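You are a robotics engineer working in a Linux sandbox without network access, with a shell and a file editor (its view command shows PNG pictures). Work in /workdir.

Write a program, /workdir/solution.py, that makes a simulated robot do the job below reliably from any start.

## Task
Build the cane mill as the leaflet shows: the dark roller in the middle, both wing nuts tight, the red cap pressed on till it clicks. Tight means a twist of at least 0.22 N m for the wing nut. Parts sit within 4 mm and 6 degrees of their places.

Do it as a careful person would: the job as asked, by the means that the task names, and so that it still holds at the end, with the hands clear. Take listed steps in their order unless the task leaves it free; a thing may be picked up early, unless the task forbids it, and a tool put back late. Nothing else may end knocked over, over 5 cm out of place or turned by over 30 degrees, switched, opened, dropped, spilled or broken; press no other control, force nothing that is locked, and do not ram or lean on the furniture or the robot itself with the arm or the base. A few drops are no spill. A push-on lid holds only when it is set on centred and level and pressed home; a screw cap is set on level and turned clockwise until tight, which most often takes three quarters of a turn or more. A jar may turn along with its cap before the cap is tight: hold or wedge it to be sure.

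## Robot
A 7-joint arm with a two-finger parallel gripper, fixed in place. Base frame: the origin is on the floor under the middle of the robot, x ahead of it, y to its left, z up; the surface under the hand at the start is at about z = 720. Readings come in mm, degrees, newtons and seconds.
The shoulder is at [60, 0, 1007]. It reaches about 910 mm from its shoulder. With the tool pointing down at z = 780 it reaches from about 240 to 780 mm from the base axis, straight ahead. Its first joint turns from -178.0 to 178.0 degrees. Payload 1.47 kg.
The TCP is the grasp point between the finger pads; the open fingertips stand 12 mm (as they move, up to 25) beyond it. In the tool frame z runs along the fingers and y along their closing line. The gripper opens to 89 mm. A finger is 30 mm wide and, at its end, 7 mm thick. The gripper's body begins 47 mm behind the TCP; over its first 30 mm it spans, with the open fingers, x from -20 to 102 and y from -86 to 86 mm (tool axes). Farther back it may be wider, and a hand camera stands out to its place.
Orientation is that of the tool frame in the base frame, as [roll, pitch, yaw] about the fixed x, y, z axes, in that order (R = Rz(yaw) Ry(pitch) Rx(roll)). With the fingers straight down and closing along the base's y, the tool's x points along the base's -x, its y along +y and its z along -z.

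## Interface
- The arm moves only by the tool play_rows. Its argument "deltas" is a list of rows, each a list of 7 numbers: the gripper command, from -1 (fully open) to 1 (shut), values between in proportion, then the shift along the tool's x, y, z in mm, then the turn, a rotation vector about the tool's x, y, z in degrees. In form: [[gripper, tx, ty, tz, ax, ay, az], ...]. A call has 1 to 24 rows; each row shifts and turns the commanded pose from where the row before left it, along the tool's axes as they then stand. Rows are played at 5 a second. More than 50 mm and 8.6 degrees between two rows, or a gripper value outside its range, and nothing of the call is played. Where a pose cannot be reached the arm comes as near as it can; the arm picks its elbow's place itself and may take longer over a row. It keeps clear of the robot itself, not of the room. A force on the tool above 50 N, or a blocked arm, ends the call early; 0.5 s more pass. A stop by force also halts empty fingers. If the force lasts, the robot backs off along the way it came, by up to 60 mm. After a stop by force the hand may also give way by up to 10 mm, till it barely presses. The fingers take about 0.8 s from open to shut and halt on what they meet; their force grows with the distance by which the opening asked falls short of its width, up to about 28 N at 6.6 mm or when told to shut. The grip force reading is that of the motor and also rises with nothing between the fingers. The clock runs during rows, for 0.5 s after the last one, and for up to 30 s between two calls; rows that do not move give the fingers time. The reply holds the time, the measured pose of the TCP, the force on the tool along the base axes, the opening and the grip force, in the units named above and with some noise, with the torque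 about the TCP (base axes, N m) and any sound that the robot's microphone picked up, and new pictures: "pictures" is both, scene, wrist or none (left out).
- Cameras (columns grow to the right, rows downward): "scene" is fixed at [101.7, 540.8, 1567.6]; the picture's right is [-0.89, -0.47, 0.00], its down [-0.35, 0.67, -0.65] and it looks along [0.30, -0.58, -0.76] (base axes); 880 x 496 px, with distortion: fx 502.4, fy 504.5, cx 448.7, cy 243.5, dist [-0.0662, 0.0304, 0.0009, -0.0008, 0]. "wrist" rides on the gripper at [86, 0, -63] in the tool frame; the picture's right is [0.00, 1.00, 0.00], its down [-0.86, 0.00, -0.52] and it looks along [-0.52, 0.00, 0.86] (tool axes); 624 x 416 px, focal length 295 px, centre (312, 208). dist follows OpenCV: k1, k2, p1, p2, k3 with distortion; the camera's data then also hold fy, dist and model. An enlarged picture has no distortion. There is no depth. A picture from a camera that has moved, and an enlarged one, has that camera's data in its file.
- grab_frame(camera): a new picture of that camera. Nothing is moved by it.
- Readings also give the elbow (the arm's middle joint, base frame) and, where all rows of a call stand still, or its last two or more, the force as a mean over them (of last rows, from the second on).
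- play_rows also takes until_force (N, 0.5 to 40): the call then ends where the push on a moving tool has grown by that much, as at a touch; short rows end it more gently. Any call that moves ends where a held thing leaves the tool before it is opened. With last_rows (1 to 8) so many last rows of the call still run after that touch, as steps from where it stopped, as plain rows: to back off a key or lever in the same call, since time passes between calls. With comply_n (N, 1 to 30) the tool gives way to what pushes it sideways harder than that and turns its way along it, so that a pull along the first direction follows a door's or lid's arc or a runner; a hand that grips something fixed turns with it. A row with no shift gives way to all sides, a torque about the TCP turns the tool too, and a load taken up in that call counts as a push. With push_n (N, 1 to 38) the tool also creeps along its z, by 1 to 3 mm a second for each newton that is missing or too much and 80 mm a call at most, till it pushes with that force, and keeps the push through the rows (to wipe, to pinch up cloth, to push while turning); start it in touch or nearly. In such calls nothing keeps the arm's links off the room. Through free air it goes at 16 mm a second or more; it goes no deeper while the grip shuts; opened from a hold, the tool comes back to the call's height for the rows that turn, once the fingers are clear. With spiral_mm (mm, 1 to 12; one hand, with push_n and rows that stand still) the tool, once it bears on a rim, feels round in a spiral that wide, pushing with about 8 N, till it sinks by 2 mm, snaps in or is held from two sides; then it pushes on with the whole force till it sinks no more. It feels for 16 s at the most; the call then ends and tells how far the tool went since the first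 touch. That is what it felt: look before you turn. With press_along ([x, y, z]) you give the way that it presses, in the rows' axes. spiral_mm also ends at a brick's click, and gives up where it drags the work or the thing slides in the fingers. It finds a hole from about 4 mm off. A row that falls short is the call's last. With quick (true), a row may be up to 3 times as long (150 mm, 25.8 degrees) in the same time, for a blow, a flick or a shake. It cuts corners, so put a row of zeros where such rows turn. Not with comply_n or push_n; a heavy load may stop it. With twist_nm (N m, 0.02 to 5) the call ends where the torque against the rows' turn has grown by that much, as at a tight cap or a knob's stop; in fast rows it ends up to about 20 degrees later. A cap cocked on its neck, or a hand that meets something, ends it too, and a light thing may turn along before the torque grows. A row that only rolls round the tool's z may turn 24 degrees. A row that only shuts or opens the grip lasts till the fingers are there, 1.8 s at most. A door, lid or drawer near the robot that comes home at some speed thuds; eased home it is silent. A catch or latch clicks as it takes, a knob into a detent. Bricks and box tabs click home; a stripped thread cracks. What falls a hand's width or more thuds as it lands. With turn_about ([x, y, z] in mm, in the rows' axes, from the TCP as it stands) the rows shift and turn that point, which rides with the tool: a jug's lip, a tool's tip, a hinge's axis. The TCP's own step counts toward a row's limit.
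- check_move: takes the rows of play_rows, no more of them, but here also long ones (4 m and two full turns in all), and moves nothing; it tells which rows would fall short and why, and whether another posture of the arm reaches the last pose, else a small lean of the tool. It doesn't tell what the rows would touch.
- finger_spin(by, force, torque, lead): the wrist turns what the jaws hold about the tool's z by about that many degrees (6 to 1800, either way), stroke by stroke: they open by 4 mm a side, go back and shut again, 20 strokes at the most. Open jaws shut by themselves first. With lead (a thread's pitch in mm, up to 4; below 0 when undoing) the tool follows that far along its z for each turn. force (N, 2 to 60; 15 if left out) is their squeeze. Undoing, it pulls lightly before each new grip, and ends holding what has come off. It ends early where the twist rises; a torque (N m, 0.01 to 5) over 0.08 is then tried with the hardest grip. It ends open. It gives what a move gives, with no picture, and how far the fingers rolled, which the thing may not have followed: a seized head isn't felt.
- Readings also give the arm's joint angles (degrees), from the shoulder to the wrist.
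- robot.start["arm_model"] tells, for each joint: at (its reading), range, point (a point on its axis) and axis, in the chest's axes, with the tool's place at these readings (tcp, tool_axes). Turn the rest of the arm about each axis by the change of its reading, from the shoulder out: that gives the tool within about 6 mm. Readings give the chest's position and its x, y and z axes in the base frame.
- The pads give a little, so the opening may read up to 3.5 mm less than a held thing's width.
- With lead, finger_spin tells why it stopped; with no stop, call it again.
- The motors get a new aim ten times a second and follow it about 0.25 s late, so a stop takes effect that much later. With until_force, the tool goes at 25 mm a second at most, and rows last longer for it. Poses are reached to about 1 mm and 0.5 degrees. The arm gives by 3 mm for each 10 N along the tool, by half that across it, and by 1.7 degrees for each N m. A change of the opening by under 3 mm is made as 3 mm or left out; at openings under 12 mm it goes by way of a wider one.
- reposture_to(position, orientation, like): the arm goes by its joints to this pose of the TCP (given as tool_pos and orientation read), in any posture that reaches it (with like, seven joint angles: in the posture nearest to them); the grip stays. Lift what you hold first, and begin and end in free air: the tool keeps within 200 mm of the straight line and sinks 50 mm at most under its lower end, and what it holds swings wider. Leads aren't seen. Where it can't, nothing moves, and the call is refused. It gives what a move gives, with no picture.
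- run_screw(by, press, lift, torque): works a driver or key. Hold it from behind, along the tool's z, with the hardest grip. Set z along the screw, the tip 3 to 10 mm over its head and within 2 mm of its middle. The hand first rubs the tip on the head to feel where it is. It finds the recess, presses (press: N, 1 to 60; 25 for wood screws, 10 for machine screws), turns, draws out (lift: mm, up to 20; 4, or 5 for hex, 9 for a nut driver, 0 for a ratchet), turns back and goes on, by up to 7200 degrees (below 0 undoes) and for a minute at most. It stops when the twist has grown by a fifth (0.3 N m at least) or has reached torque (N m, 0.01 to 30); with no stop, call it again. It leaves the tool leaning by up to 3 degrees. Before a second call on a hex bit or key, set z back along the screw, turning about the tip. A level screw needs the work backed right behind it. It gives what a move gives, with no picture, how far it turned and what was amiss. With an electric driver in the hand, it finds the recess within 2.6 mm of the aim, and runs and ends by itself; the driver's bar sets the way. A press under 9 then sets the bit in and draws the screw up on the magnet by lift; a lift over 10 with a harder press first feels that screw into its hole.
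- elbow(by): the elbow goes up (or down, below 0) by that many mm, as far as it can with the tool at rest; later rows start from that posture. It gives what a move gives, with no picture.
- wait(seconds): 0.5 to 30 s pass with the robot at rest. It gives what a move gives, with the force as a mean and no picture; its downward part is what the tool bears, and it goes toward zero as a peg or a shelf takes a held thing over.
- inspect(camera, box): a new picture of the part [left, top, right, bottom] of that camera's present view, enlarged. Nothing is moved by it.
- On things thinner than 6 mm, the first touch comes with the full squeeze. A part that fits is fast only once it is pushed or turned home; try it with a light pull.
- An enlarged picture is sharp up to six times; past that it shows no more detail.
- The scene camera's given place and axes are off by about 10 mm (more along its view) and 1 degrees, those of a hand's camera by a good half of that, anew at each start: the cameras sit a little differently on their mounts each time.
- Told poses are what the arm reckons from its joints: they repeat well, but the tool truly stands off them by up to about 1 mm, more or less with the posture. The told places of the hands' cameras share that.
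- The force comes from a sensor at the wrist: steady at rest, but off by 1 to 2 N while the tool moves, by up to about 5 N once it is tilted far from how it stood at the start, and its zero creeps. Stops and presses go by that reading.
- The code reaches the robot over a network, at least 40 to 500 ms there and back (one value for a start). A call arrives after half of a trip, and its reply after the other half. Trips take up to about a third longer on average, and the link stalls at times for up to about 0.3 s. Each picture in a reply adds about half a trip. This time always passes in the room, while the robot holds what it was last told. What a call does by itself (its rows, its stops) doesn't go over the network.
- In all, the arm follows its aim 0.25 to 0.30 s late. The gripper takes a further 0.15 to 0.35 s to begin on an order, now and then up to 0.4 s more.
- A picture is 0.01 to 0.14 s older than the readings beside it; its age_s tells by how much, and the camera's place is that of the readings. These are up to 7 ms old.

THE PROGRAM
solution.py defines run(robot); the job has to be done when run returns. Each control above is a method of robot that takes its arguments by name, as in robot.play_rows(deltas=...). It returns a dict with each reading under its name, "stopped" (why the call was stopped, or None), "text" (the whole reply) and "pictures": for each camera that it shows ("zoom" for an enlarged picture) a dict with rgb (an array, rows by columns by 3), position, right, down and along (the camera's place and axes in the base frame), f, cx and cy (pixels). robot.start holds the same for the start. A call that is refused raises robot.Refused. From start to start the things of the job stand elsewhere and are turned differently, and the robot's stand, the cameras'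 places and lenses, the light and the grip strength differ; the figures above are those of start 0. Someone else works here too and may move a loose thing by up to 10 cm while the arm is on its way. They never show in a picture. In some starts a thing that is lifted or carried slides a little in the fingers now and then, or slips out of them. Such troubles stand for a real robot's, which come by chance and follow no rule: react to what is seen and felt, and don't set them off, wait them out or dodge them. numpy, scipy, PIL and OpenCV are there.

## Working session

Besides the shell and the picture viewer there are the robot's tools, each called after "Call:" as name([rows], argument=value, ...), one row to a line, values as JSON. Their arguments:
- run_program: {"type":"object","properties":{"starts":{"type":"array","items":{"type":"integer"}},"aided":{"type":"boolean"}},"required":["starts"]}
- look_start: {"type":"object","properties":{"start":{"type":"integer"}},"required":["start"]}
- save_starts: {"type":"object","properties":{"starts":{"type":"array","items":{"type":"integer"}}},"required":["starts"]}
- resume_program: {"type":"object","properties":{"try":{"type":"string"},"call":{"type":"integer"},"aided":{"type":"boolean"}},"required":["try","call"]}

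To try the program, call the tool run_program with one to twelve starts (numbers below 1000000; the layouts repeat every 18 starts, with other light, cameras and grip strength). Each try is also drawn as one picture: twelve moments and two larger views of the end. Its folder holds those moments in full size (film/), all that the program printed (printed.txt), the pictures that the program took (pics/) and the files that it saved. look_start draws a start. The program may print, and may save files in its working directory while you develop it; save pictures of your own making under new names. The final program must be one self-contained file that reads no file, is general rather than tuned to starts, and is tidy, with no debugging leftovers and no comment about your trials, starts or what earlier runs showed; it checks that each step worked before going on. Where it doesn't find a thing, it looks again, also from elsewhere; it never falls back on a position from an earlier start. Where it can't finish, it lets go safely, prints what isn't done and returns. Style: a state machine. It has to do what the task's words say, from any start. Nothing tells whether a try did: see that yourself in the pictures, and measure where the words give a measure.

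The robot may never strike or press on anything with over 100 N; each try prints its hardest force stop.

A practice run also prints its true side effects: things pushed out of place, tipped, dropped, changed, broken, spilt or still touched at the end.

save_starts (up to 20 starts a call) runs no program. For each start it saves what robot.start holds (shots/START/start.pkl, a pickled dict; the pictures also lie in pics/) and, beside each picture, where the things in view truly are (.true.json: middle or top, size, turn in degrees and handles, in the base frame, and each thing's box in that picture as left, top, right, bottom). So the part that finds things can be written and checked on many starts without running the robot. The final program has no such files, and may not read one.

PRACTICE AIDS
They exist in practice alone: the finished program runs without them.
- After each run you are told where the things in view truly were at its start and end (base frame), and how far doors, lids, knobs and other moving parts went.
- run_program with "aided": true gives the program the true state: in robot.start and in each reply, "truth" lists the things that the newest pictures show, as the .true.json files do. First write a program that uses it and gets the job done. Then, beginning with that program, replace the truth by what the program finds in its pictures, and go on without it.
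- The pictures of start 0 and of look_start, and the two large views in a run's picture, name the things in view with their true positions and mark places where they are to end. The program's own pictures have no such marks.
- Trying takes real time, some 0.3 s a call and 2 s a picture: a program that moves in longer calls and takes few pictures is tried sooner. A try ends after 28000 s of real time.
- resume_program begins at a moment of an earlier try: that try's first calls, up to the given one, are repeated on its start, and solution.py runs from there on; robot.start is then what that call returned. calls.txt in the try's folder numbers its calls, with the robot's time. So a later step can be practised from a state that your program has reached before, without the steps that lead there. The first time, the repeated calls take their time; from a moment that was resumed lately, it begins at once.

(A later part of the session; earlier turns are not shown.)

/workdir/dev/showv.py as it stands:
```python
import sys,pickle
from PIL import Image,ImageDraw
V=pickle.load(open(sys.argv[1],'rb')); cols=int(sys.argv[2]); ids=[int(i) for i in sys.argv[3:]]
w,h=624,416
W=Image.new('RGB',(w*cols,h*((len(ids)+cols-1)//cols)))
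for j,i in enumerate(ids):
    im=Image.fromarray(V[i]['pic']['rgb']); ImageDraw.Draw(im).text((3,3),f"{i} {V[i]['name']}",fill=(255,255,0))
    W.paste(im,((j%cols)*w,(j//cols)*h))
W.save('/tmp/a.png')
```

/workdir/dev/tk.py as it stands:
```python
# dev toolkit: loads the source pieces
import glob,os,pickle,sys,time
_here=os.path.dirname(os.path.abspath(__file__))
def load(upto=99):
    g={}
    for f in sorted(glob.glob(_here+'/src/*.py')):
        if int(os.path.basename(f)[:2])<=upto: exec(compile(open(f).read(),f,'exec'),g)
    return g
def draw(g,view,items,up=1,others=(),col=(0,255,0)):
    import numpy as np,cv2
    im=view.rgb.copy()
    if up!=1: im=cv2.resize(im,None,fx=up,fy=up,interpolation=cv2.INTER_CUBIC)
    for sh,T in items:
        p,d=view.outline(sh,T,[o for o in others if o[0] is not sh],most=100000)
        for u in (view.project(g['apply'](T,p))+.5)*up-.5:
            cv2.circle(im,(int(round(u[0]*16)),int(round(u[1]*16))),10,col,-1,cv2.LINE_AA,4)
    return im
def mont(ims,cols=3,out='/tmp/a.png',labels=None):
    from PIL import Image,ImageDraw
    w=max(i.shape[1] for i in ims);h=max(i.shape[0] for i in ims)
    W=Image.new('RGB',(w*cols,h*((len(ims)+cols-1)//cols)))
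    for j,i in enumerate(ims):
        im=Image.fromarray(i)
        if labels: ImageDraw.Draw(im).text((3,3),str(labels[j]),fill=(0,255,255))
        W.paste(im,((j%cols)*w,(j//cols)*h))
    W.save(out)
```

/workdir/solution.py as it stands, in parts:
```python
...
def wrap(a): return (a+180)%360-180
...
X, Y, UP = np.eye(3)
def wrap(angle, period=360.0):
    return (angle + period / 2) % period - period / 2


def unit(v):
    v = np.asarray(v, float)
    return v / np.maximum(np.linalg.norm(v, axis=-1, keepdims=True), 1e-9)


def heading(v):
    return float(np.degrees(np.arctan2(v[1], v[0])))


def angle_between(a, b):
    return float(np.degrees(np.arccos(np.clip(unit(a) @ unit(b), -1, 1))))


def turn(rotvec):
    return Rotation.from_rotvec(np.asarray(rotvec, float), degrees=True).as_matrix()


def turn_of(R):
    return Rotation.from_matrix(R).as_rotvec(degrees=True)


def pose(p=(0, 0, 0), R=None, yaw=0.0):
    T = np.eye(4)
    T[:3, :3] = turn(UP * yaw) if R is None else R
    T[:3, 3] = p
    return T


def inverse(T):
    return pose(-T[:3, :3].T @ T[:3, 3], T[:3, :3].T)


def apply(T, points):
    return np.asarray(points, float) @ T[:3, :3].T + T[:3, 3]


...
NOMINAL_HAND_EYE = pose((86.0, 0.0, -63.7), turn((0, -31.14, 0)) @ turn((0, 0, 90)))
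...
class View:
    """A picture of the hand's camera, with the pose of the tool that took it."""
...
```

View /tmp/b.png

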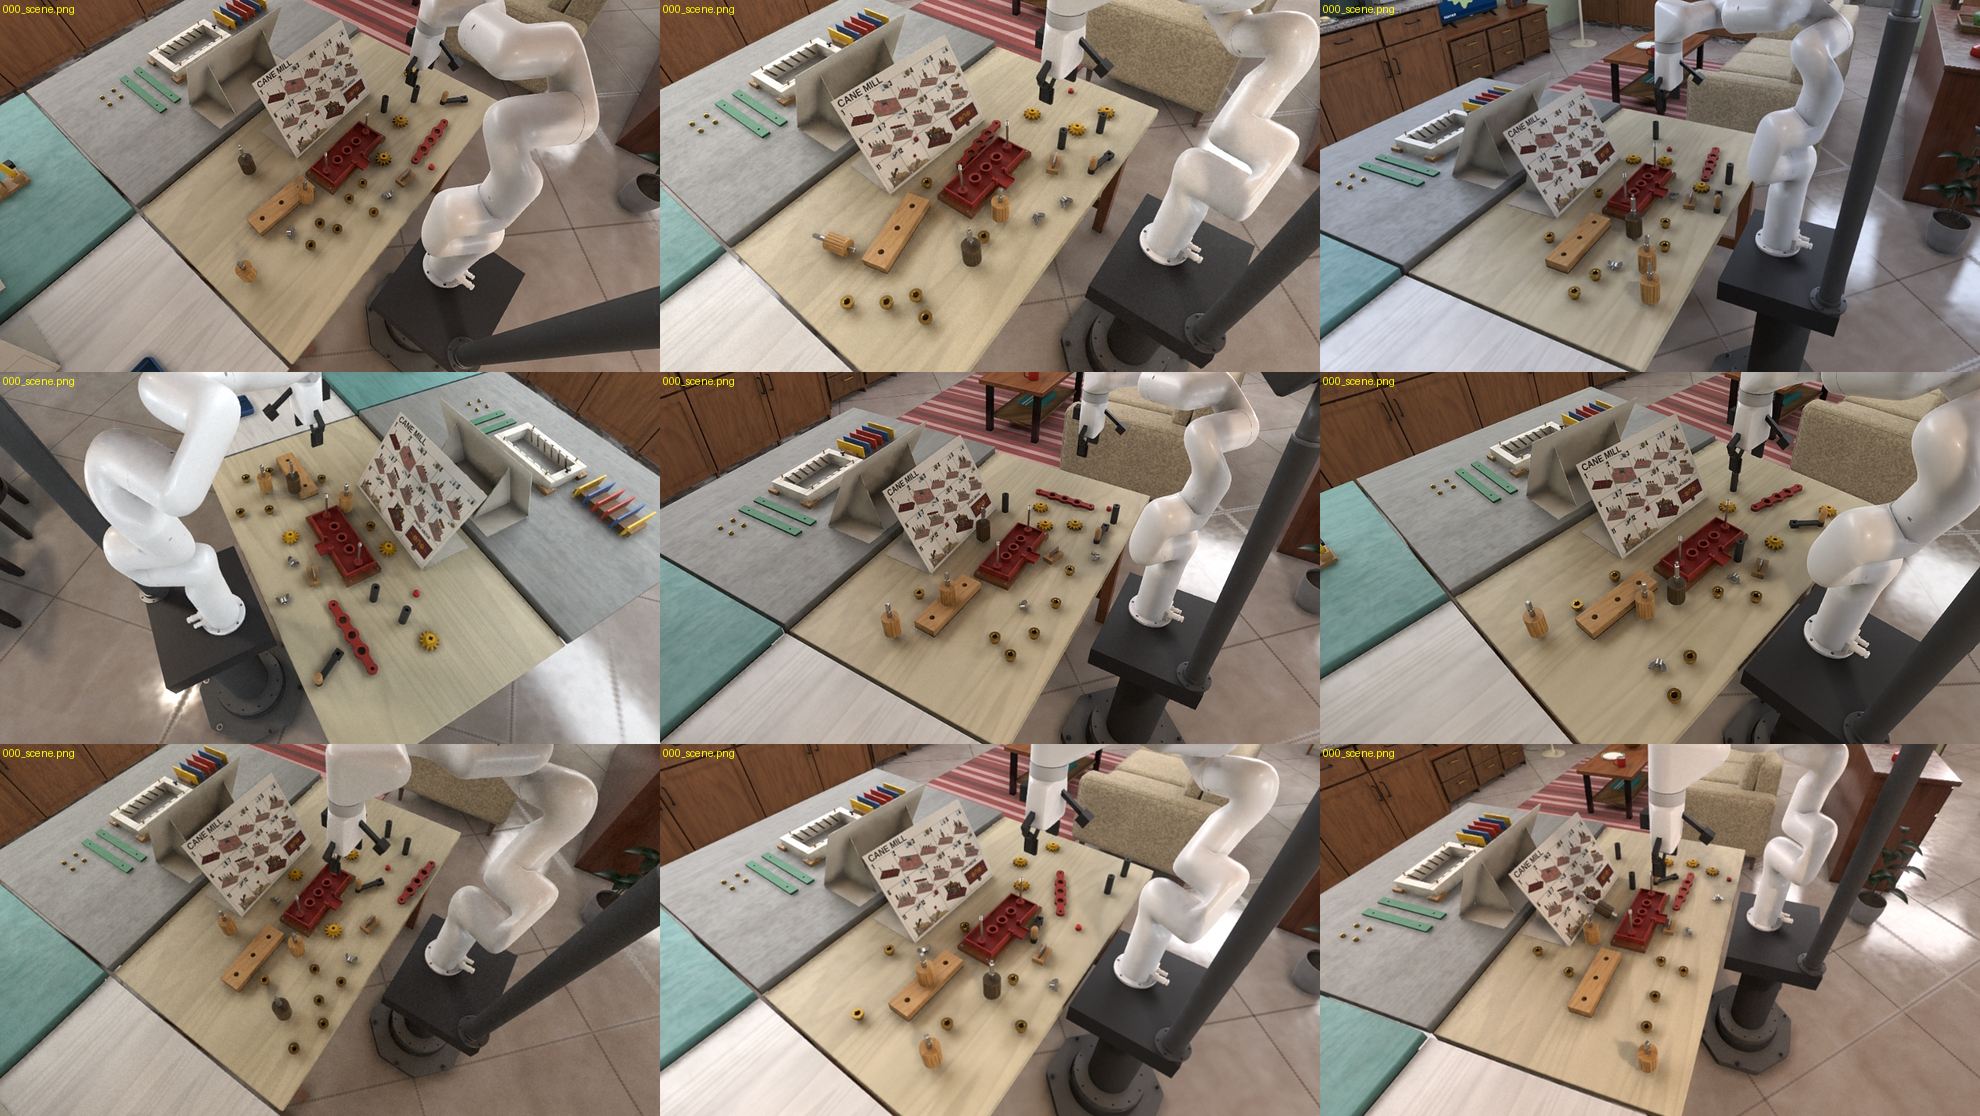

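View /tmp/a.png

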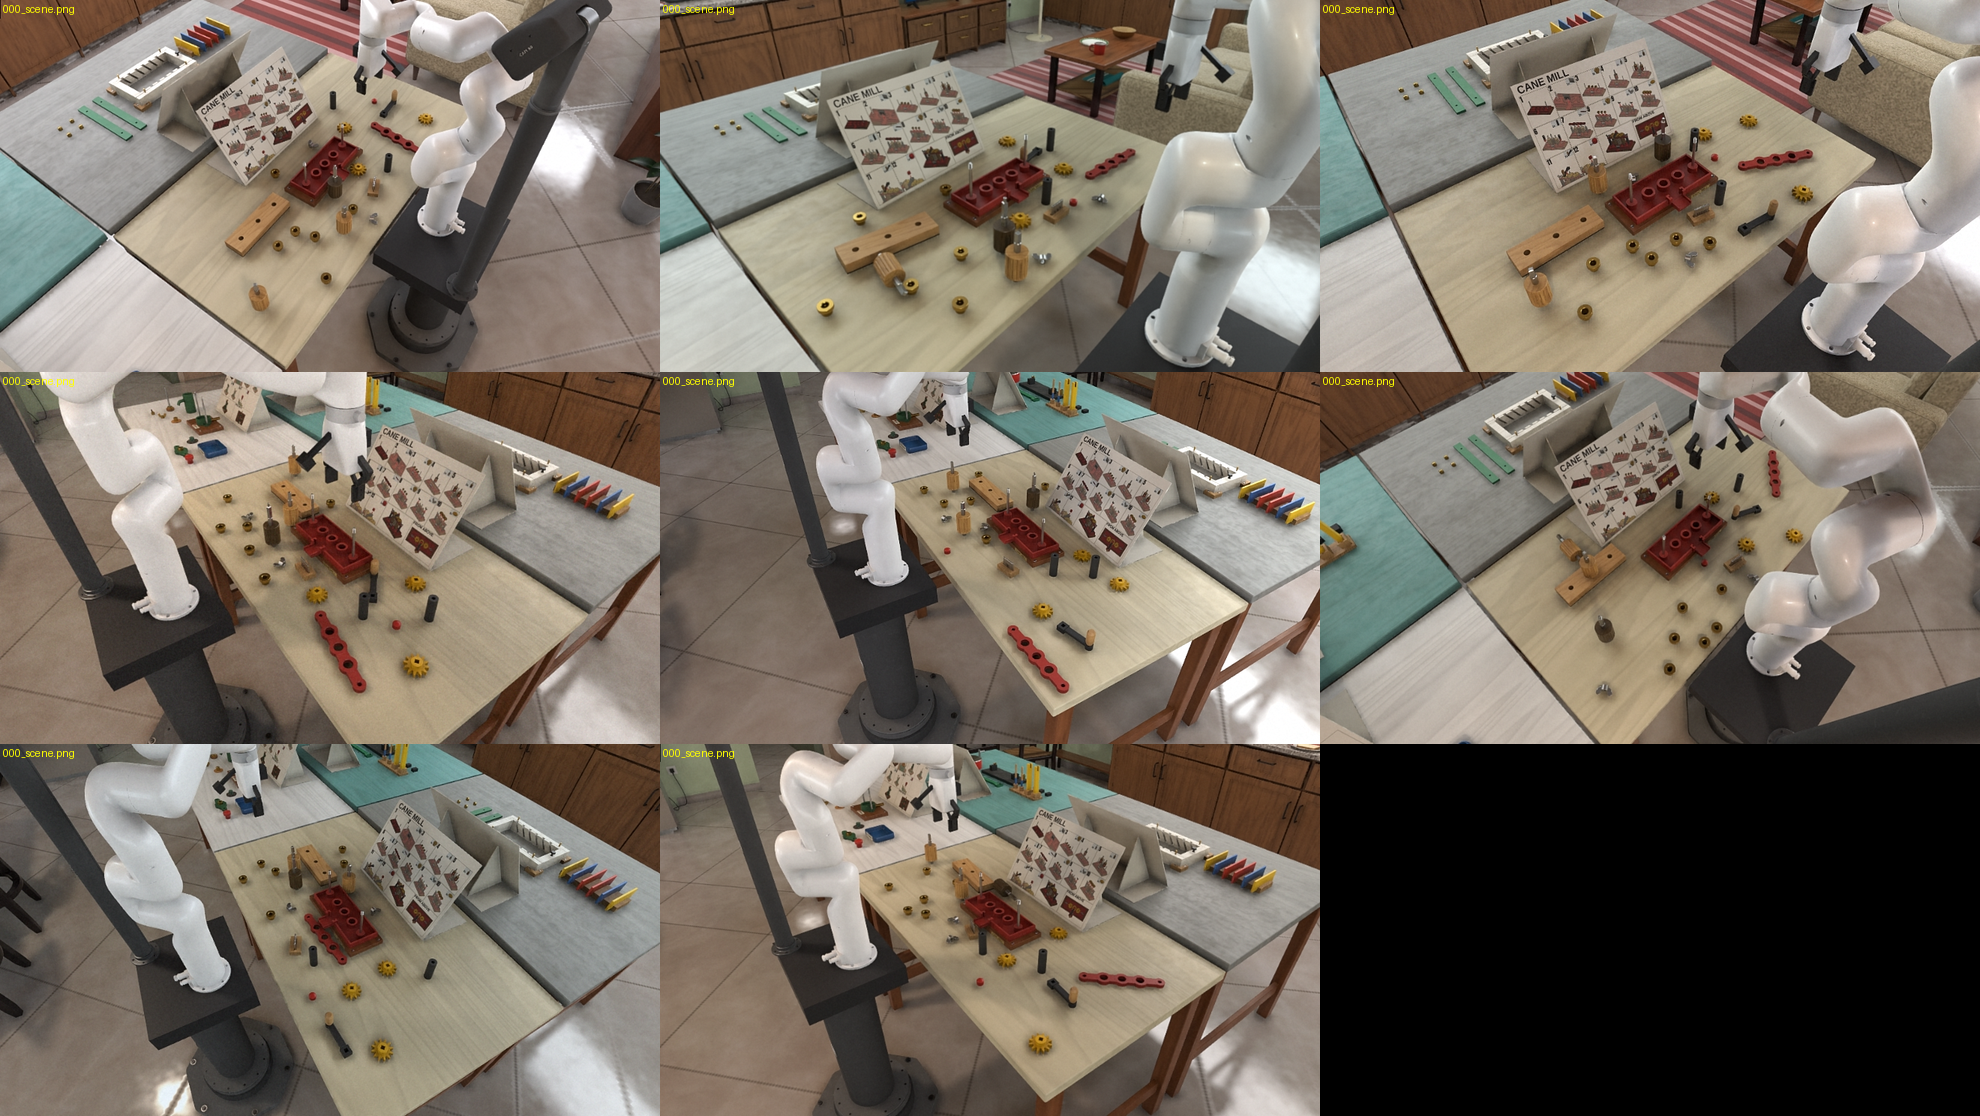

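```bash
cd /workdir; python -c "
import pickle
s=pickle.load(open('shots/3/start.pkl','rb'))
print(s.keys()); print(s['arm_model']); print(s['text']); print(s['joint angles'], s['tool_pos'], s['orientation'])
for i in range(18):
    s=pickle.load(open(f'shots/{i}/start.pkl','rb')); print(i,s['tool_pos'],s['orientation'],s['joint angles'])
"; cd dev; python showv.py views1.pkl 3 16 17 18 19 20 21 22 23 24
```

```text
dict_keys(['stopped', 'text', 'clock', 'tool_pos', 'orientation', 'contact_force', 'wrist_torque', 'width', 'grip_force', 'joint angles', 'elbow', 'chest position', 'chest axes', 'pictures', 'arm_model'])
{'at': [-42.62, -15.99, 23.74, 117.84, 6.69, 76.92, 158.88], 'range': [[-175.0, 175.0], [-116.0, 118.0], [-175.0, 175.0], [-3.0, 181.0], [-175.0, 175.0], [-95.0, 178.0], [-175.0, 175.0]], 'point': [[60.0, 0.0, 0.0], [60.0, 0.0, 0.0], [0.6, 54.6, 281.7], [48.9, 38.9, 294.9], [379.4, -79.7, 292.5], [379.4, -79.7, 292.5], [450.4, -107.0, 195.5]], 'axis': [[0.0, 0.0, 1.0], [0.6771, 0.7359, 0.0], [-0.2027, 0.1865, 0.9613], [0.335, 0.9357, -0.1109], [0.9083, -0.352, -0.226], [0.3619, 0.9322, 0.0027], [0.0013, 0.0024, -1.0]], 'slides': [False, False, False, False, False, False, False], 'tcp': [450.6, -106.6, 45.7], 'tool_axes': [[-1.0, 0.0017, -0.0013], [0.0017, 1.0, 0.0024], [0.0013, 0.0024, -1.0]]}
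clock: 0.0
tool_pos: [450.7, -106.7, 1052.8]
orientation: [179.9, 0.1, 179.9]
contact_force: [0.0, 0.0, 0.0]
wrist_torque: [0.0, 0.0, 0.0]
width: 88.7
grip_force: 0.1
joint angles: [-42.6, -16.0, 23.7, 117.8, 6.7, 76.9, 158.9]
elbow: [49.0, 39.0, 1302.0]
chest position: [0.1, 0.1, 1007.2]
chest axes: [[1.0, 0.0, 0.0], [0.0, 1.0, 0.0], [0.0, 0.0, 1.0]]
[-42.6, -16.0, 23.7, 117.8, 6.7, 76.9, 158.9] [450.7, -106.7, 1052.8] [179.9, 0.1, 179.9]
0 [415.4, -244.1, 1106.3] [-179.8, 0.1, -179.9] [-37.3, -8.9, 2.6, 103.7, 0.3, 85.0, 145.1]
1 [420.0, -329.9, 1026.8] [-179.9, 0.0, 179.9] [-43.2, 1.8, 0.8, 105.0, -0.1, 73.1, 137.6]
2 [396.3, 35.5, 1102.9] [-180.0, 0.0, 179.9] [79.7, -47.7, -44.8, 117.5, -31.8, 99.0, -139.5]
3 [450.7, -106.7, 1052.8] [179.9, 0.1, 179.9] [-42.6, -16.0, 23.7, 117.8, 6.7, 76.9, 158.9]
4 [444.8, 193.1, 1093.6] [180.0, 0.0, 180.0] [64.4, -11.2, -33.6, 105.9, -6.2, 83.4, -148.0]
5 [395.5, -240.5, 1067.3] [179.9, 0.0, 180.0] [-39.8, -12.9, 3.6, 114.0, 0.8, 78.9, 143.6]
6 [421.7, -103.0, 1032.7] [-180.0, 0.0, 179.9] [-36.8, -21.0, 17.8, 125.9, 6.5, 74.3, 158.2]
7 [384.5, 74.9, 1072.5] [179.9, -0.1, 179.9] [66.9, -39.1, -37.8, 125.0, -22.6, 88.0, -143.2]
8 [344.0, 116.7, 1130.5] [-179.9, -0.1, -180.0] [65.7, -37.4, -27.3, 118.0, -16.3, 96.0, -138.4]
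9 [347.9, 305.5, 1117.2] [179.9, 0.1, -180.0] [43.9, -10.7, 2.5, 103.7, 0.5, 86.8, -133.7]
10 [414.8, -140.0, 1031.5] [-180.0, 0.0, -180.0] [-36.2, -19.3, 12.7, 125.3, 4.3, 73.7, 154.5]
11 [293.0, -325.6, 1038.2] [-179.9, 0.1, 179.9] [-54.5, -15.3, 0.0, 121.1, 0.0, 74.1, 125.7]
12 [388.0, -269.7, 1056.2] [-179.9, 0.1, -180.0] [-36.5, -10.8, -2.6, 113.8, -0.5, 76.8, 141.0]
13 [448.1, -201.8, 1043.8] [-180.0, 0.0, 179.9] [-45.4, -8.5, 16.6, 113.1, 2.5, 75.1, 150.5]
14 [413.0, 208.6, 1024.4] [180.0, 0.0, 180.0] [54.4, -14.2, -21.4, 121.2, -5.4, 72.1, -144.8]
15 [460.7, -160.1, 1096.3] [180.0, 0.0, -180.0] [-55.1, -10.5, 29.8, 105.3, 5.2, 83.8, 153.7]
16 [367.4, 335.8, 1038.4] [-180.0, -0.1, 179.9] [47.3, -4.6, 0.2, 110.3, 0.0, 74.4, -132.5]
17 [451.8, 101.6, 1033.4] [-180.0, 0.0, -180.0] [56.3, -18.4, -36.4, 120.7, -11.2, 74.5, -155.6]
```

View /tmp/a.png

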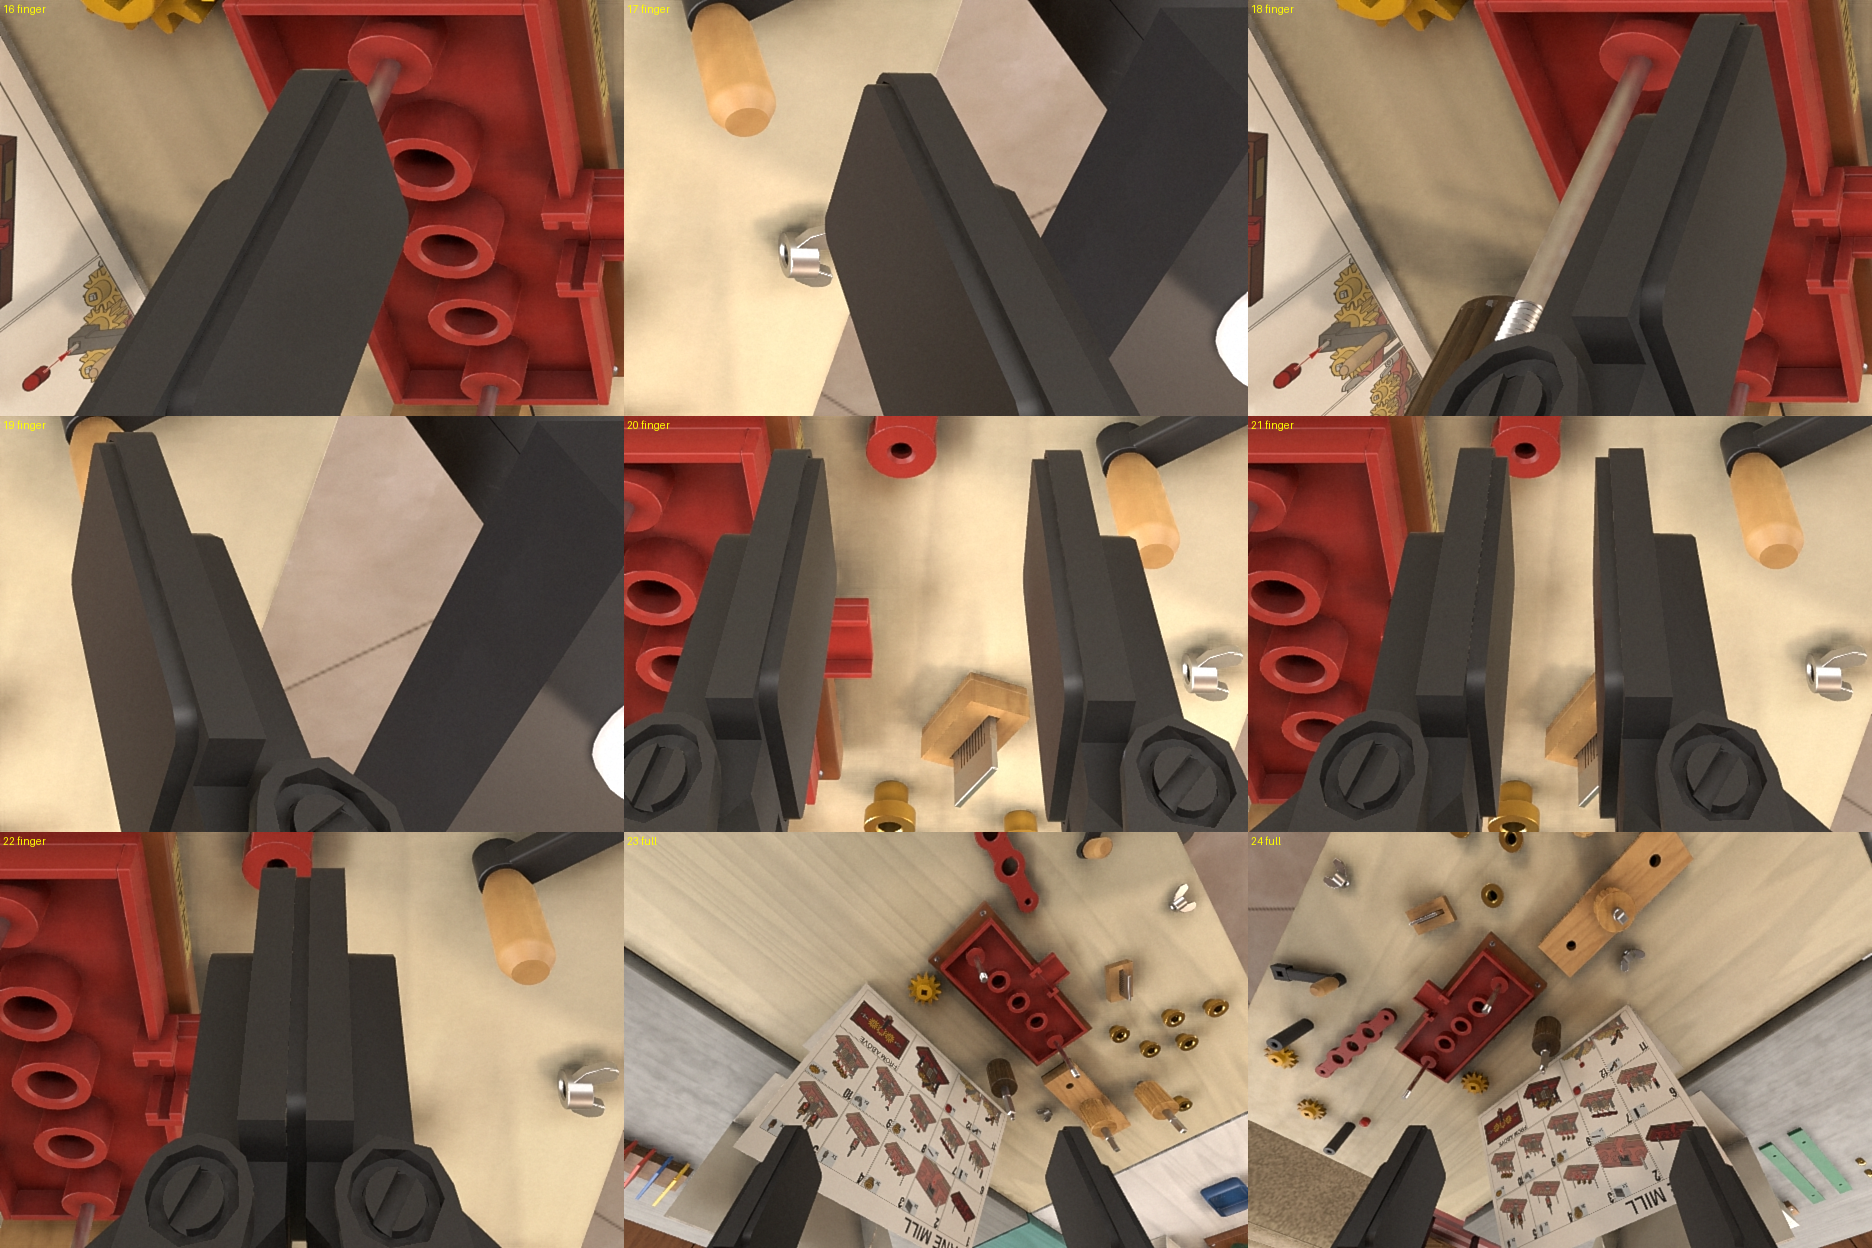

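```bash
cd /workdir/dev; cat > src/40_arm.py <<'E'
# --------------------------------------------------------------------------------------
# The arm
# --------------------------------------------------------------------------------------

SHOULDER = np.array([60.0, 0.0, 1007.0])
FULL_OPENING = 88.8
TOOL_DOWN = np.diag([-1.0, 1.0, -1.0])


class Trouble(Exception):
    """A step did not work out."""


def polar_pose(azimuth, radius, z, lean_out, lean_left, spin):
    """A tool pose about the shoulder. With no spin the camera is on the outer side."""
    around = turn(UP * azimuth)
    R = around @ turn((lean_left, -lean_out, 0)) @ turn(UP * (180 - spin)) @ TOOL_DOWN
    return pose(around @ (radius, 0, z) + SHOULDER * (1, 1, 0), R)


def polar_of(T):
    out = T[:3, 3] - SHOULDER
    R = turn(UP * -heading(out)) @ T[:3, :3]
    lean = unit(np.cross(-UP, R[:, 2])) * angle_between(-UP, R[:, 2])
    spin = wrap(-heading(turn(-lean) @ R[:, 0]))
    return np.array([heading(out), np.hypot(*out[:2]), T[2, 3], -lean[1], lean[0], spin])


def between(a, b, step=40.0, turn_step=8.0):
    """Poses on the straight way from a (left out) to b."""
    shift, rotvec = b[:3, 3] - a[:3, 3], turn_of(b[:3, :3] @ a[:3, :3].T)
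    count = int(np.ceil(max(np.linalg.norm(shift) / step, np.linalg.norm(rotvec) / turn_step, 1)))
    return [pose(a[:3, 3] + t * shift, turn(t * rotvec) @ a[:3, :3])
            for t in np.arange(1, count + 1) / count]


def round_about(a, b, step=40.0, turn_step=7.0):
    """Poses from a (left out) round the shoulder to b, never across the wrist's end stop."""
    ends = polar_of(a), polar_of(b)
    fine = [polar_pose(*p) for p in np.linspace(*ends, 9)]
    need = max(max(np.linalg.norm(q[:3, 3] - p[:3, 3]) / step,
                   np.linalg.norm(turn_of(p[:3, :3].T @ q[:3, :3])) / turn_step)
               for p, q in zip(fine, fine[1:]))
    return [polar_pose(*p) for p in np.linspace(*ends, int(8 * need) + 2)[1:]]


class Kinematics:
    """Joint angles for tool poses, with the elbow kept up."""

    def __init__(self, start):
        model, chest = start["arm_model"], start["chest position"]
        self.at, self.axes = np.array(model["at"]), unit(model["axis"])
        self.points = np.add(model["point"], chest)
        self.tool = pose(np.add(model["tcp"], chest), np.array(model["tool_axes"]).T)
        self.low, self.high = (np.array(model["range"]) + (10, -10)).T
        self.low[3] = 40.0      # short of the stretched arm

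    def forward(self, q):
        """Tool poses, and the joints' points and axes, for rows of joint angles."""
        T, points, axes = np.tile(np.eye(4), (len(q), 1, 1)), [], []
        for point, axis, angles in zip(self.points, self.axes, (q - self.at).T):
            points.append(T[:, :3, :3] @ point + T[:, :3, 3])
            axes.append(T[:, :3, :3] @ axis)
            joint = np.tile(np.eye(4), (len(q), 1, 1))
            joint[:, :3, :3] = turn(angles[:, None] * axis)
            joint[:, :3, 3] = point - joint[:, :3, :3] @ point
            T = T @ joint
        return T @ self.tool, np.stack(points, 1), np.stack(axes, 1)

    def solve(self, poses):
        """Joint angles, the joints' points, and whether each pose is reached."""
        poses = np.asarray(poses)
        q = np.array([(p[0], 20, 0, 100, 0, 60 - p[3], p[5]) for p in map(polar_of, poses)])
        ease = np.array([1, 1, 0.15, 1, 1, 1, 1])
        for _ in range(25):
            q = np.clip(q, self.low, self.high)
            T, points, axes = self.forward(q)
            error = np.c_[(poses[:, :3, 3] - T[:, :3, 3]) / 300,
                          np.radians(turn_of(poses[:, :3, :3] @ T[:, :3, :3].transpose(0, 2, 1)))]
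            if np.abs(error).max() < 1e-3:
                break
            J = np.concatenate([np.cross(axes, T[:, None, :3, 3] - points) / 300, axes], axis=2)
            J = J * ease[:, None]
            gain = np.linalg.solve(J.transpose(0, 2, 1) @ J + 1e-3 * np.eye(6), error[..., None])
            step = np.degrees(J @ gain)[..., 0] * ease
            q = q + step / np.maximum(1, np.abs(step).max(1, keepdims=True) / 20)
        return q, points, np.abs(error).max(1) < 4e-3


class Arm:
    """The robot's controls, in terms of tool poses."""

    def __init__(self, robot):
        self.robot, self.reply = robot, robot.start
        self.kinematics = Kinematics(robot.start)
        self.hand_eye = NOMINAL_HAND_EYE
        self.jaws = FULL_OPENING        # the opening asked

    @property
    def tool(self):
        R = Rotation.from_euler("xyz", self.reply["orientation"], degrees=True).as_matrix()
        return pose(self.reply["tool_pos"], R)

    @property
    def opening(self):
        return self.reply["width"]

    @property
    def force(self):
        return np.array(self.reply["contact_force"])

    def call(self, control, **arguments):
        try:
            self.reply = getattr(self.robot, control)(**arguments)
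        except self.robot.Refused as refusal:
            raise Trouble(f"{control} was refused: {refusal}") from None
        return self.reply

    def row(self, shift=(0, 0, 0), rotvec=(0, 0, 0)):
        return [float(v) for v in (1 - 2 * self.jaws / FULL_OPENING, *shift, *rotvec)]

    def play(self, rows, **options):
        """Play rows; returns why they were stopped, if they were."""
        for first in range(0, len(rows), 24):
            if self.call("play_rows", deltas=rows[first:first + 24], **options)["stopped"]:
                break
        return self.reply["stopped"]

    def follow(self, poses, rest=0, **options):
        steps = [inverse(a) @ b for a, b in zip([self.tool, *poses], poses)]
        rows = [self.row(s[:3, 3], turn_of(s[:3, :3])) for s in steps]
        return self.play(rows + [self.row()] * rest, **options)

    def move(self, goal, step=40.0, rest=0, **options):
        return self.follow(between(self.tool, goal, step), rest, **options)

    def miss(self, goal, point=(0, 0, 0)):
        """How far (mm, degrees) a point that rides with the tool is from its goal."""
        return (float(np.linalg.norm(apply(goal, point) - apply(self.tool, point))),
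                float(np.linalg.norm(turn_of(goal[:3, :3].T @ self.tool[:3, :3]))))

    def trim(self, goal, point=(0, 0, 0), within=0.5, tries=3):
        """Work off what a move has left, above all at a point that rides with the tool."""
        for _ in range(tries):
            distance, angle = self.miss(goal, point)
            if distance < within and angle < 0.5:
                break
            R = goal[:3, :3] if angle > 0.4 else self.tool[:3, :3]
            self.move(pose(apply(goal, point) - R @ point, R), rest=1)

    def set_jaws(self, opening):
        self.jaws = float(np.clip(opening, 0.0, FULL_OPENING))
        self.play([self.row()] * 3)

    def reposture(self, goal):
        """Go to a pose high above the table, with the elbow up."""
        angles = Rotation.from_matrix(goal[:3, :3]).as_euler("xyz", degrees=True)
        self.call("reposture_to", position=goal[:3, 3].tolist(), orientation=angles.tolist(),
                  like=self.kinematics.solve([goal])[0][0].tolist())

    def look(self, window=None):
        """A view from the hand's camera, enlarged to a window of its picture if one is given."""
        if window is None:
            picture = self.robot.grab_frame(camera="wrist")["pictures"]["wrist"]
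        else:
            box_ = [int(round(v)) for v in window]
            picture = self.robot.inspect(camera="wrist", box=box_)["pictures"]["zoom"]
        return View(picture, self.hand_eye, self.opening)


E
cat > build.py <<'E'
# usage: build.py [upto] [extra files...]  -> /workdir/solution.py
import sys,glob,os
here=os.path.dirname(os.path.abspath(__file__))
upto=int(sys.argv[1]) if len(sys.argv)>1 else 99
s=''.join(open(f).read() for f in sorted(glob.glob(here+'/src/*.py')) if int(os.path.basename(f)[:2])<=upto)
for f in sys.argv[2:]: s+='\n'+open(f).read()
s=s.rstrip()+'\n'
compile(s,'solution.py','exec')
open('/workdir/solution.py','w').write(s); print(len(s.splitlines()),'lines')
E
mkdir -p exp; cat > exp/survey1.py <<'E'
import pickle,time
def run(robot):
    t0=time.time()
    arm=Arm(robot); out=[]
    p=polar_of(arm.tool); p[2]=1150; arm.move(polar_pose(*p))
    for k,az in enumerate((-56,-28,0,28,56)):
        T=polar_pose(az,500,1150,33,0,0)
        if k==0: arm.reposture(T)
        else: arm.follow(round_about(arm.tool,T),rest=2)
        for w in (None,(0,0,324,216),(300,0,624,216),(0,150,324,366),(300,150,624,366)):
            r=robot.grab_frame(camera='wrist') if w is None else robot.inspect(camera='wrist',box=list(w))
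            out.append(dict(name=f'{az} {w}',pic=r['pictures']['wrist' if w is None else 'zoom'],tool=arm.tool,width=arm.opening))
    pickle.dump(out,open('views.pkl','wb'))
    print(arm.reply['clock'],time.time()-t0,arm.reply['joint angles'],arm.miss(T))
E
python build.py 40 exp/survey1.py; python - <<'E'
import tk,pickle,time; G=tk.load(40); globals().update(G)
np.set_printoptions(precision=1,suppress=True,linewidth=150)
s=pickle.load(open('/workdir/shots/2/start.pkl','rb')); K=Kinematics(s)
P=[(0,500,1150,33,0,0),(20,700,750,0,0,50),(20,730,750,0,0,50),(20,850,750,45,0,90),(20,850,750,45,15,-90),(20,156,750,0,0,0),(20,156,750,-15,0,0),(0,500,750,-45,0,0),(0,500,750,0,45,90),(0,500,750,0,60,-120)]
Ts=[polar_pose(*p) for p in P]
for T,p in zip(Ts,P): assert np.allclose(polar_of(T),p,atol=1e-4),(polar_of(T),p)
t=time.time(); q,pts,ok=K.solve(Ts); print(time.time()-t)
for a in zip(P,q,ok): print(*a)
print(Ts[0],Ts[8])
E
```

```text
598 lines
0.012042045593261719
(0, 500, 1150, 33, 0, 0) [ -0.  -19.6   0.  120.    0.   46.7  -0. ] True
(20, 700, 750, 0, 0, 50) [20.  63.4 -0.  54.9 -0.  61.7 50. ] True
(20, 730, 750, 0, 0, 50) [20.  76.4 -0.  30.2 -0.  73.3 50. ] False
(20, 850, 750, 45, 0, 90) [20.  80.   0.  45.5  0.   9.5 90. ] True
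(20, 850, 750, 45, 15, -90) [  17.8   81.7    4.7   39.7   40.1   17.7 -127.5] False
(20, 156, 750, 0, 0, 0) [  20.  -113.9    0.   191.     0.    93.3   -0. ] False
(20, 156, 750, -15, 0, 0) [ 20.  -22.    0.  179.   -0.   37.9  -0. ] False
(0, 500, 750, -45, 0, 0) [ -0.   64.3  -0.   56.5  -0.  104.2  -0. ] True
(0, 500, 750, 0, 45, 90) [-16.7  37.    0.5 109.4  50.4  61.1  37.5] True
(0, 500, 750, 0, 60, -120) [ -23.4   45.2    2.3  102.3   55.    74.5 -178.1] False
[[   0.8   -0.     0.5  560. ]
 [  -0.    -1.     0.     0. ]
 [   0.5   -0.    -0.8 1150. ]
 [   0.     0.     0.     1. ]] [[ -0.   -1.    0.  560. ]
 [ -0.7   0.    0.7   0. ]
 [ -0.7   0.   -0.7 750. ]
 [  0.    0.    0.    1. ]]
```

Call:
run_program(starts=[0,1,2,3,4,5])

```text
start 0: the program ran to its end; ended at 21 s after 31 calls; force stops 0; side effects: none; picture: runs/009_start0/film.png
truly, at the start (base frame, mm): pale roller middle [516.0, 271.0, 786.0], turned 123.0 degrees; brass bush middle [480.0, 371.0, 731.0], turned 58.0 degrees; brass bush middle [491.0, 115.0, 731.0], turned 29.0 degrees; brass bush middle [407.0, 152.0, 731.0], turned 77.0 degrees; black pillar middle [373.0, -313.0, 757.0], turned 19.0 degrees; brass bush middle [347.0, 184.0, 731.0], turned -88.0 degrees; brass bush middle [466.0, 187.0, 731.0], turned 78.0 degrees; brass bush middle [411.0, 220.0, 731.0], turned -63.0 degrees; dark king roller middle [695.0, 15.0, 798.0], turned -158.0 degrees; red head beam middle [459.0, -288.0, 726.0], turned -99.0 degrees; yellow gear middle [683.0, -197.0, 731.0], turned 127.0 degrees; yellow gear middle [366.0, -419.0, 731.0], turned -114.0 degrees; black pillar middle [552.0, -520.0, 757.0], turned -103.0 degrees; yellow gear middle [467.0, -525.0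, 731.0], turned 37.0 degrees; mill crank middle [344.0, -206.0, 751.0], turned 36.0 degrees; juice strainer middle [440.0, 26.0, 744.0], turned -116.0 degrees
truly, at the end (base frame, mm): pale roller middle [516.0, 271.0, 786.0], turned 123.0 degrees; brass bush middle [480.0, 371.0, 731.0], turned 58.0 degrees; brass bush middle [491.0, 115.0, 731.0], turned 29.0 degrees; brass bush middle [407.0, 152.0, 731.0], turned 77.0 degrees; brass bush middle [347.0, 184.0, 731.0], turned -88.0 degrees; brass bush middle [466.0, 187.0, 731.0], turned 78.0 degrees; brass bush middle [411.0, 220.0, 731.0], turned -63.0 degrees; dark king roller middle [695.0, 15.0, 798.0], turned -158.0 degrees; mill crank middle [344.0, -206.0, 751.0], turned 36.0 degrees; juice strainer middle [440.0, 26.0, 744.0], turned -116.0 degrees; pale roller middle [620.0, 225.0, 793.0], turned -90.0 degrees; wing nut middle [316.0, -24.0, 729.0], turned -92.0 degrees; wing nut middle [706.0, 198.0, 729.0], turned 87.0 degrees
19.7 45.506699562072754 [6.1, -27.5, 39.7, 118.9, 28.1, 51.4, -20.3] (1.862637599437032, 0.32321437974723743)

start 1: the program ran to its end; ended at 35 s after 31 calls; force stops 0; side effects: none; picture: runs/009_start1/film.png
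truly, at the start (base frame, mm): pale roller middle [481.0, 379.0, 786.0], turned -72.0 degrees; brass bush middle [416.0, -72.0, 731.0], turned 20.0 degrees; brass bush middle [375.0, 107.0, 731.0], turned 177.0 degrees; brass bush middle [404.0, 198.0, 731.0], turned 102.0 degrees; black pillar middle [556.0, -390.0, 757.0], turned 145.0 degrees; brass bush middle [414.0, 2.0, 731.0], turned -174.0 degrees; brass bush middle [323.0, -10.0, 731.0], turned 11.0 degrees; brass bush middle [430.0, 127.0, 731.0], turned 63.0 degrees; dark king roller middle [748.0, 131.0, 798.0], turned -119.0 degrees; red head beam middle [338.0, -376.0, 726.0], turned -88.0 degrees; yellow gear middle [424.0, -203.0, 731.0], turned 164.0 degrees; yellow gear middle [475.0, -384.0, 731.0], turned -137.0 degrees; black pillar middle [496.0, -509.0, 757.0], turned 18.0 degrees; yellow gear middle [589.0, -631.0, 731.0], turned -173.0 degrees; mill crank middle [371.0, -605.0, 751.0], turned 49.0 degrees; juice strainer middle [319.0, -184.0, 744.0], turned -95.0 degrees
truly, at the end (base frame, mm): pale roller middle [481.0, 379.0, 786.0], turned -72.0 degrees; brass bush middle [375.0, 107.0, 731.0], turned 177.0 degrees; brass bush middle [404.0, 198.0, 731.0], turned 102.0 degrees; black pillar middle [556.0, -390.0, 757.0], turned 145.0 degrees; dark king roller middle [748.0, 131.0, 798.0], turned -119.0 degrees; red head beam middle [338.0, -376.0, 726.0], turned -88.0 degrees; yellow gear middle [424.0, -203.0, 731.0], turned 164.0 degrees; yellow gear middle [475.0, -384.0, 731.0], turned -137.0 degrees; black pillar middle [496.0, -509.0, 757.0], turned 18.0 degrees; yellow gear middle [589.0, -631.0, 731.0], turned -173.0 degrees; mill crank middle [371.0, -605.0, 751.0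], turned 49.0 degrees; pale roller middle [517.0, 90.0, 792.0], turned -71.0 degrees; wing nut middle [327.0, -93.0, 729.0], turned 67.0 degrees; wing nut middle [480.0, 207.0, 729.0], turned -47.0 degrees
30.9 62.5891797542572 [5.9, -27.5, 40.3, 119.1, 27.9, 51.1, -19.9] (1.3454446783770273, 0.4812047129962758)

start 2: the program ran to its end; ended at 25 s after 31 calls; force stops 0; side effects: none; picture: runs/009_start2/film.png
truly, at the start (base frame, mm): pale roller middle [750.0, 497.0, 744.0], turned 105.0 degrees; brass bush middle [450.0, 251.0, 731.0], turned -69.0 degrees; brass bush middle [480.0, 474.0, 731.0], turned -3.0 degrees; brass bush middle [697.0, 201.0, 731.0], turned -156.0 degrees; black pillar middle [397.0, -303.0, 757.0], turned -82.0 degrees; brass bush middle [598.0, 584.0, 731.0], turned 35.0 degrees; brass bush middle [523.0, 528.0, 731.0], turned -83.0 degrees; brass bush middle [424.0, 502.0, 731.0], turned 107.0 degrees; dark king roller middle [433.0, 320.0, 798.0], turned -105.0 degrees; red head beam middle [679.0, -24.0, 726.0], turned -84.0 degrees; yellow gear middle [621.0, -242.0, 731.0], turned -80.0 degrees; yellow gear middle [461.0, -263.0, 731.0], turned 3.0 degrees; black pillar middle [463.0, -166.0, 757.0], turned -87.0 degrees; yellow gear middle [420.0, -398.0, 731.0], turned -144.0 degrees; mill crank middle [328.0, -172.0, 751.0], turned 80.0 degrees; juice strainer middle [438.0, -81.0, 744.0], turned -70.0 degrees
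truly, at the end (base frame, mm): pale roller middle [750.0, 497.0, 744.0], turned 105.0 degrees; brass bush middle [450.0, 251.0, 731.0], turned -69.0 degrees; brass bush middle [480.0, 474.0, 731.0], turned -3.0 degrees; brass bush middle [697.0, 201.0, 731.0], turned -156.0 degrees; black pillar middle [397.0, -303.0, 757.0], turned -82.0 degrees; brass bush middle [598.0, 584.0, 731.0], turned 35.0 degrees; brass bush middle [523.0, 528.0, 731.0], turned -83.0 degrees; brass bush middle [424.0, 502.0, 731.0], turned 107.0 degrees; dark king roller middle [433.0, 320.0, 798.0], turned -105.0 degrees; red head beam middle [679.0, -24.0, 726.0], turned -84.0 degrees; yellow gear middle [461.0, -263.0, 731.0], turned 3.0 degrees; black pillar middle [463.0, -166.0, 757.0], turned -87.0 degrees; mill crank middle [328.0, -172.0, 751.0], turned 80.0 degrees; juice strainer middle [438.0, -81.0, 744.0], turned -70.0 degrees; pale roller middle [453.0, 173.0, 786.0], turned -179.0 degrees; wing nut middle [339.0, 22.0, 729.0], turned -104.0 degrees
23.0 47.884974002838135 [6.7, -27.1, 39.5, 119.1, 27.7, 51.0, -19.8] (1.1614664233578484, 0.26106675884526104)

start 3: the program ran to its end; ended at 22 s after 31 calls; force stops 0; side effects: none; picture: runs/009_start3/film.png
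truly, at the start (base frame, mm): pale roller middle [293.0, 340.0, 786.0], turned 21.0 degrees; brass bush middle [459.0, 323.0, 731.0], turned 87.0 degrees; brass bush middle [651.0, -9.0, 731.0], turned 167.0 degrees; brass bush middle [473.0, 400.0, 731.0], turned 71.0 degrees; black pillar middle [657.0, -461.0, 757.0], turned -123.0 degrees; brass bush middle [658.0, 249.0, 731.0], turned -31.0 degrees; brass bush middle [386.0, 46.0, 731.0], turned -56.0 degrees; brass bush middle [343.0, 144.0, 731.0], turned 67.0 degrees; dark king roller middle [442.0, 138.0, 798.0], turned 144.0 degrees; red head beam middle [387.0, -360.0, 726.0], turned -81.0 degrees; yellow gear middle [545.0, -301.0, 731.0], turned 146.0 degrees; yellow gear middle [654.0, -262.0, 731.0], turned 5.0 degrees; black pillar middle [290.0, -268.0, 757.0], turned -165.0 degrees; yellow gear middle [361.0, -192.0, 731.0], turned 88.0 degrees; mill crank middle [283.0, -135.0, 751.0], turned 105.0 degrees; juice strainer middle [362.0, -97.0, 744.0], turned -77.0 degrees
truly, at the end (base frame, mm): pale roller middle [293.0, 340.0, 786.0], turned 21.0 degrees; brass bush middle [459.0, 323.0, 731.0], turned 87.0 degrees; brass bush middle [651.0, -9.0, 731.0], turned 167.0 degrees; brass bush middle [473.0, 400.0, 731.0], turned 71.0 degrees; black pillar middle [657.0, -461.0, 757.0], turned -123.0 degrees; brass bush middle [658.0, 249.0, 731.0], turned -31.0 degrees; brass bush middle [386.0, 46.0, 731.0], turned -56.0 degrees; brass bush middle [343.0, 144.0, 731.0], turned 67.0 degrees; dark king roller middle [442.0, 138.0, 798.0], turned 144.0 degrees; red head beam middle [387.0, -360.0, 726.0], turned -81.0 degrees; yellow gear middle [545.0, -301.0, 731.0], turned 146.0 degrees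; yellow gear middle [654.0, -262.0, 731.0], turned 5.0 degrees; black pillar middle [290.0, -268.0, 757.0], turned -165.0 degrees; yellow gear middle [361.0, -192.0, 731.0], turned 88.0 degrees; mill crank middle [283.0, -135.0, 751.0], turned 105.0 degrees; juice strainer middle [362.0, -97.0, 744.0], turned -77.0 degrees
20.9 47.21073794364929 [5.9, -27.3, 40.0, 119.0, 28.1, 51.2, -20.1] (0.6672222609775484, 0.2215353993053465)

start 4: the program ran to its end; ended at 18 s after 31 calls; force stops 0; side effects: none; picture: runs/009_start4/film.png
truly, at the start (base frame, mm): pale roller middle [349.0, 404.0, 786.0], turned -136.0 degrees; brass bush middle [302.0, 498.0, 731.0], turned 90.0 degrees; brass bush middle [393.0, 491.0, 731.0], turned -141.0 degrees; brass bush middle [598.0, 82.0, 731.0], turned -4.0 degrees; black pillar middle [470.0, -149.0, 757.0], turned 116.0 degrees; brass bush middle [322.0, 310.0, 731.0], turned 140.0 degrees; brass bush middle [553.0, 362.0, 731.0], turned 153.0 degrees; brass bush middle [228.0, 345.0, 731.0], turned -5.0 degrees; dark king roller middle [436.0, 347.0, 805.0], turned -14.0 degrees; red head beam middle [357.0, -220.0, 726.0], turned -88.0 degrees; yellow gear middle [343.0, 173.0, 731.0], turned 47.0 degrees; yellow gear middle [605.0, -18.0, 731.0], turned 78.0 degrees; black pillar middle [509.0, -247.0, 757.0], turned -91.0 degrees; yellow gear middle [541.0, -333.0, 731.0], turned 129.0 degrees; mill crank middle [259.0, -269.0, 751.0], turned -152.0 degrees; juice strainer middle [346.0, 1.0, 744.0], turned -105.0 degrees
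truly, at the end (base frame, mm): pale roller middle [349.0, 404.0, 786.0], turned -136.0 degrees; brass bush middle [302.0, 498.0, 731.0], turned 90.0 degrees; brass bush middle [393.0, 491.0, 731.0], turned -141.0 degrees; brass bush middle [598.0, 82.0, 731.0], turned -4.0 degrees; black pillar middle [470.0, -149.0, 757.0], turned 116.0 degrees; brass bush middle [322.0, 310.0, 731.0], turned 140.0 degrees; brass bush middle [553.0, 362.0, 731.0], turned 153.0 degrees; brass bush middle [228.0, 345.0, 731.0], turned -5.0 degrees; dark king roller middle [436.0, 347.0, 805.0], turned -14.0 degrees; red head beam middle [357.0, -220.0, 726.0], turned -88.0 degrees; yellow gear middle [343.0, 173.0, 731.0], turned 47.0 degrees; yellow gear middle [605.0, -18.0, 731.0], turned 78.0 degrees; black pillar middle [509.0, -247.0, 757.0], turned -91.0 degrees; yellow gear middle [541.0, -333.0, 731.0], turned 129.0 degrees; mill crank middle [259.0, -269.0, 751.0], turned -152.0 degrees; juice strainer middle [346.0, 1.0, 744.0], turned -105.0 degrees
17.5 37.933152198791504 [6.5, -27.0, 39.4, 118.5, 27.6, 52.0, -19.8] (2.237414022717857, 0.3605550008177865)

start 5: the program ran to its end; ended at 22 s after 31 calls; force stops 0; side effects: none; picture: runs/009_start5/film.png
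truly, at the start (base frame, mm): pale roller middle [657.0, 435.0, 786.0], turned 15.0 degrees; brass bush middle [686.0, 278.0, 731.0], turned 100.0 degrees; brass bush middle [315.0, 106.0, 731.0], turned -146.0 degrees; brass bush middle [334.0, -47.0, 731.0], turned -148.0 degrees; black pillar middle [302.0, -384.0, 757.0], turned 137.0 degrees; brass bush middle [406.0, 309.0, 731.0], turned 52.0 degrees; brass bush middle [319.0, 241.0, 731.0], turned 127.0 degrees; brass bush middle [341.0, 340.0, 731.0], turned -163.0 degrees; dark king roller middle [654.0, -45.0, 798.0], turned 148.0 degrees; red head beam middle [513.0, -420.0, 726.0], turned -178.0 degrees; yellow gear middle [415.0, -287.0, 731.0], turned 105.0 degrees; yellow gear middle [568.0, -323.0, 731.0], turned 92.0 degrees; black pillar middle [677.0, -243.0, 757.0], turned 118.0 degrees; yellow gear middle [507.0, -230.0, 731.0], turned 4.0 degrees; mill crank middle [315.0, -287.0, 751.0], turned 90.0 degrees; juice strainer middle [410.0, -90.0, 744.0], turned -106.0 degrees
truly, at the end (base frame, mm): pale roller middle [657.0, 435.0, 786.0], turned 15.0 degrees; brass bush middle [686.0, 278.0, 731.0], turned 100.0 degrees; brass bush middle [315.0, 106.0, 731.0], turned -146.0 degrees; brass bush middle [334.0, -47.0, 731.0], turned -148.0 degrees; black pillar middle [302.0, -384.0, 757.0], turned 137.0 degrees; brass bush middle [406.0, 309.0, 731.0], turned 52.0 degrees; brass bush middle [319.0, 241.0, 731.0], turned 127.0 degrees; brass bush middle [341.0, 340.0, 731.0], turned -163.0 degrees; dark king roller middle [654.0, -45.0, 798.0], turned 148.0 degrees; red head beam middle [513.0, -420.0, 726.0], turned -178.0 degrees; yellow gear middle [415.0, -287.0, 731.0], turned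 105.0 degrees; yellow gear middle [507.0, -230.0, 731.0], turned 4.0 degrees; mill crank middle [315.0, -287.0, 751.0], turned 90.0 degrees; juice strainer middle [410.0, -90.0, 744.0], turned -106.0 degrees; pale roller middle [586.0, 266.0, 793.0], turned -93.0 degrees; wing nut middle [394.0, 157.0, 729.0], turned -53.0 degrees
20.6 42.64555358886719 [6.8, -26.9, 39.5, 118.8, 27.1, 51.1, -19.1] (0.5690075985429774, 0.2236067750451221)
```

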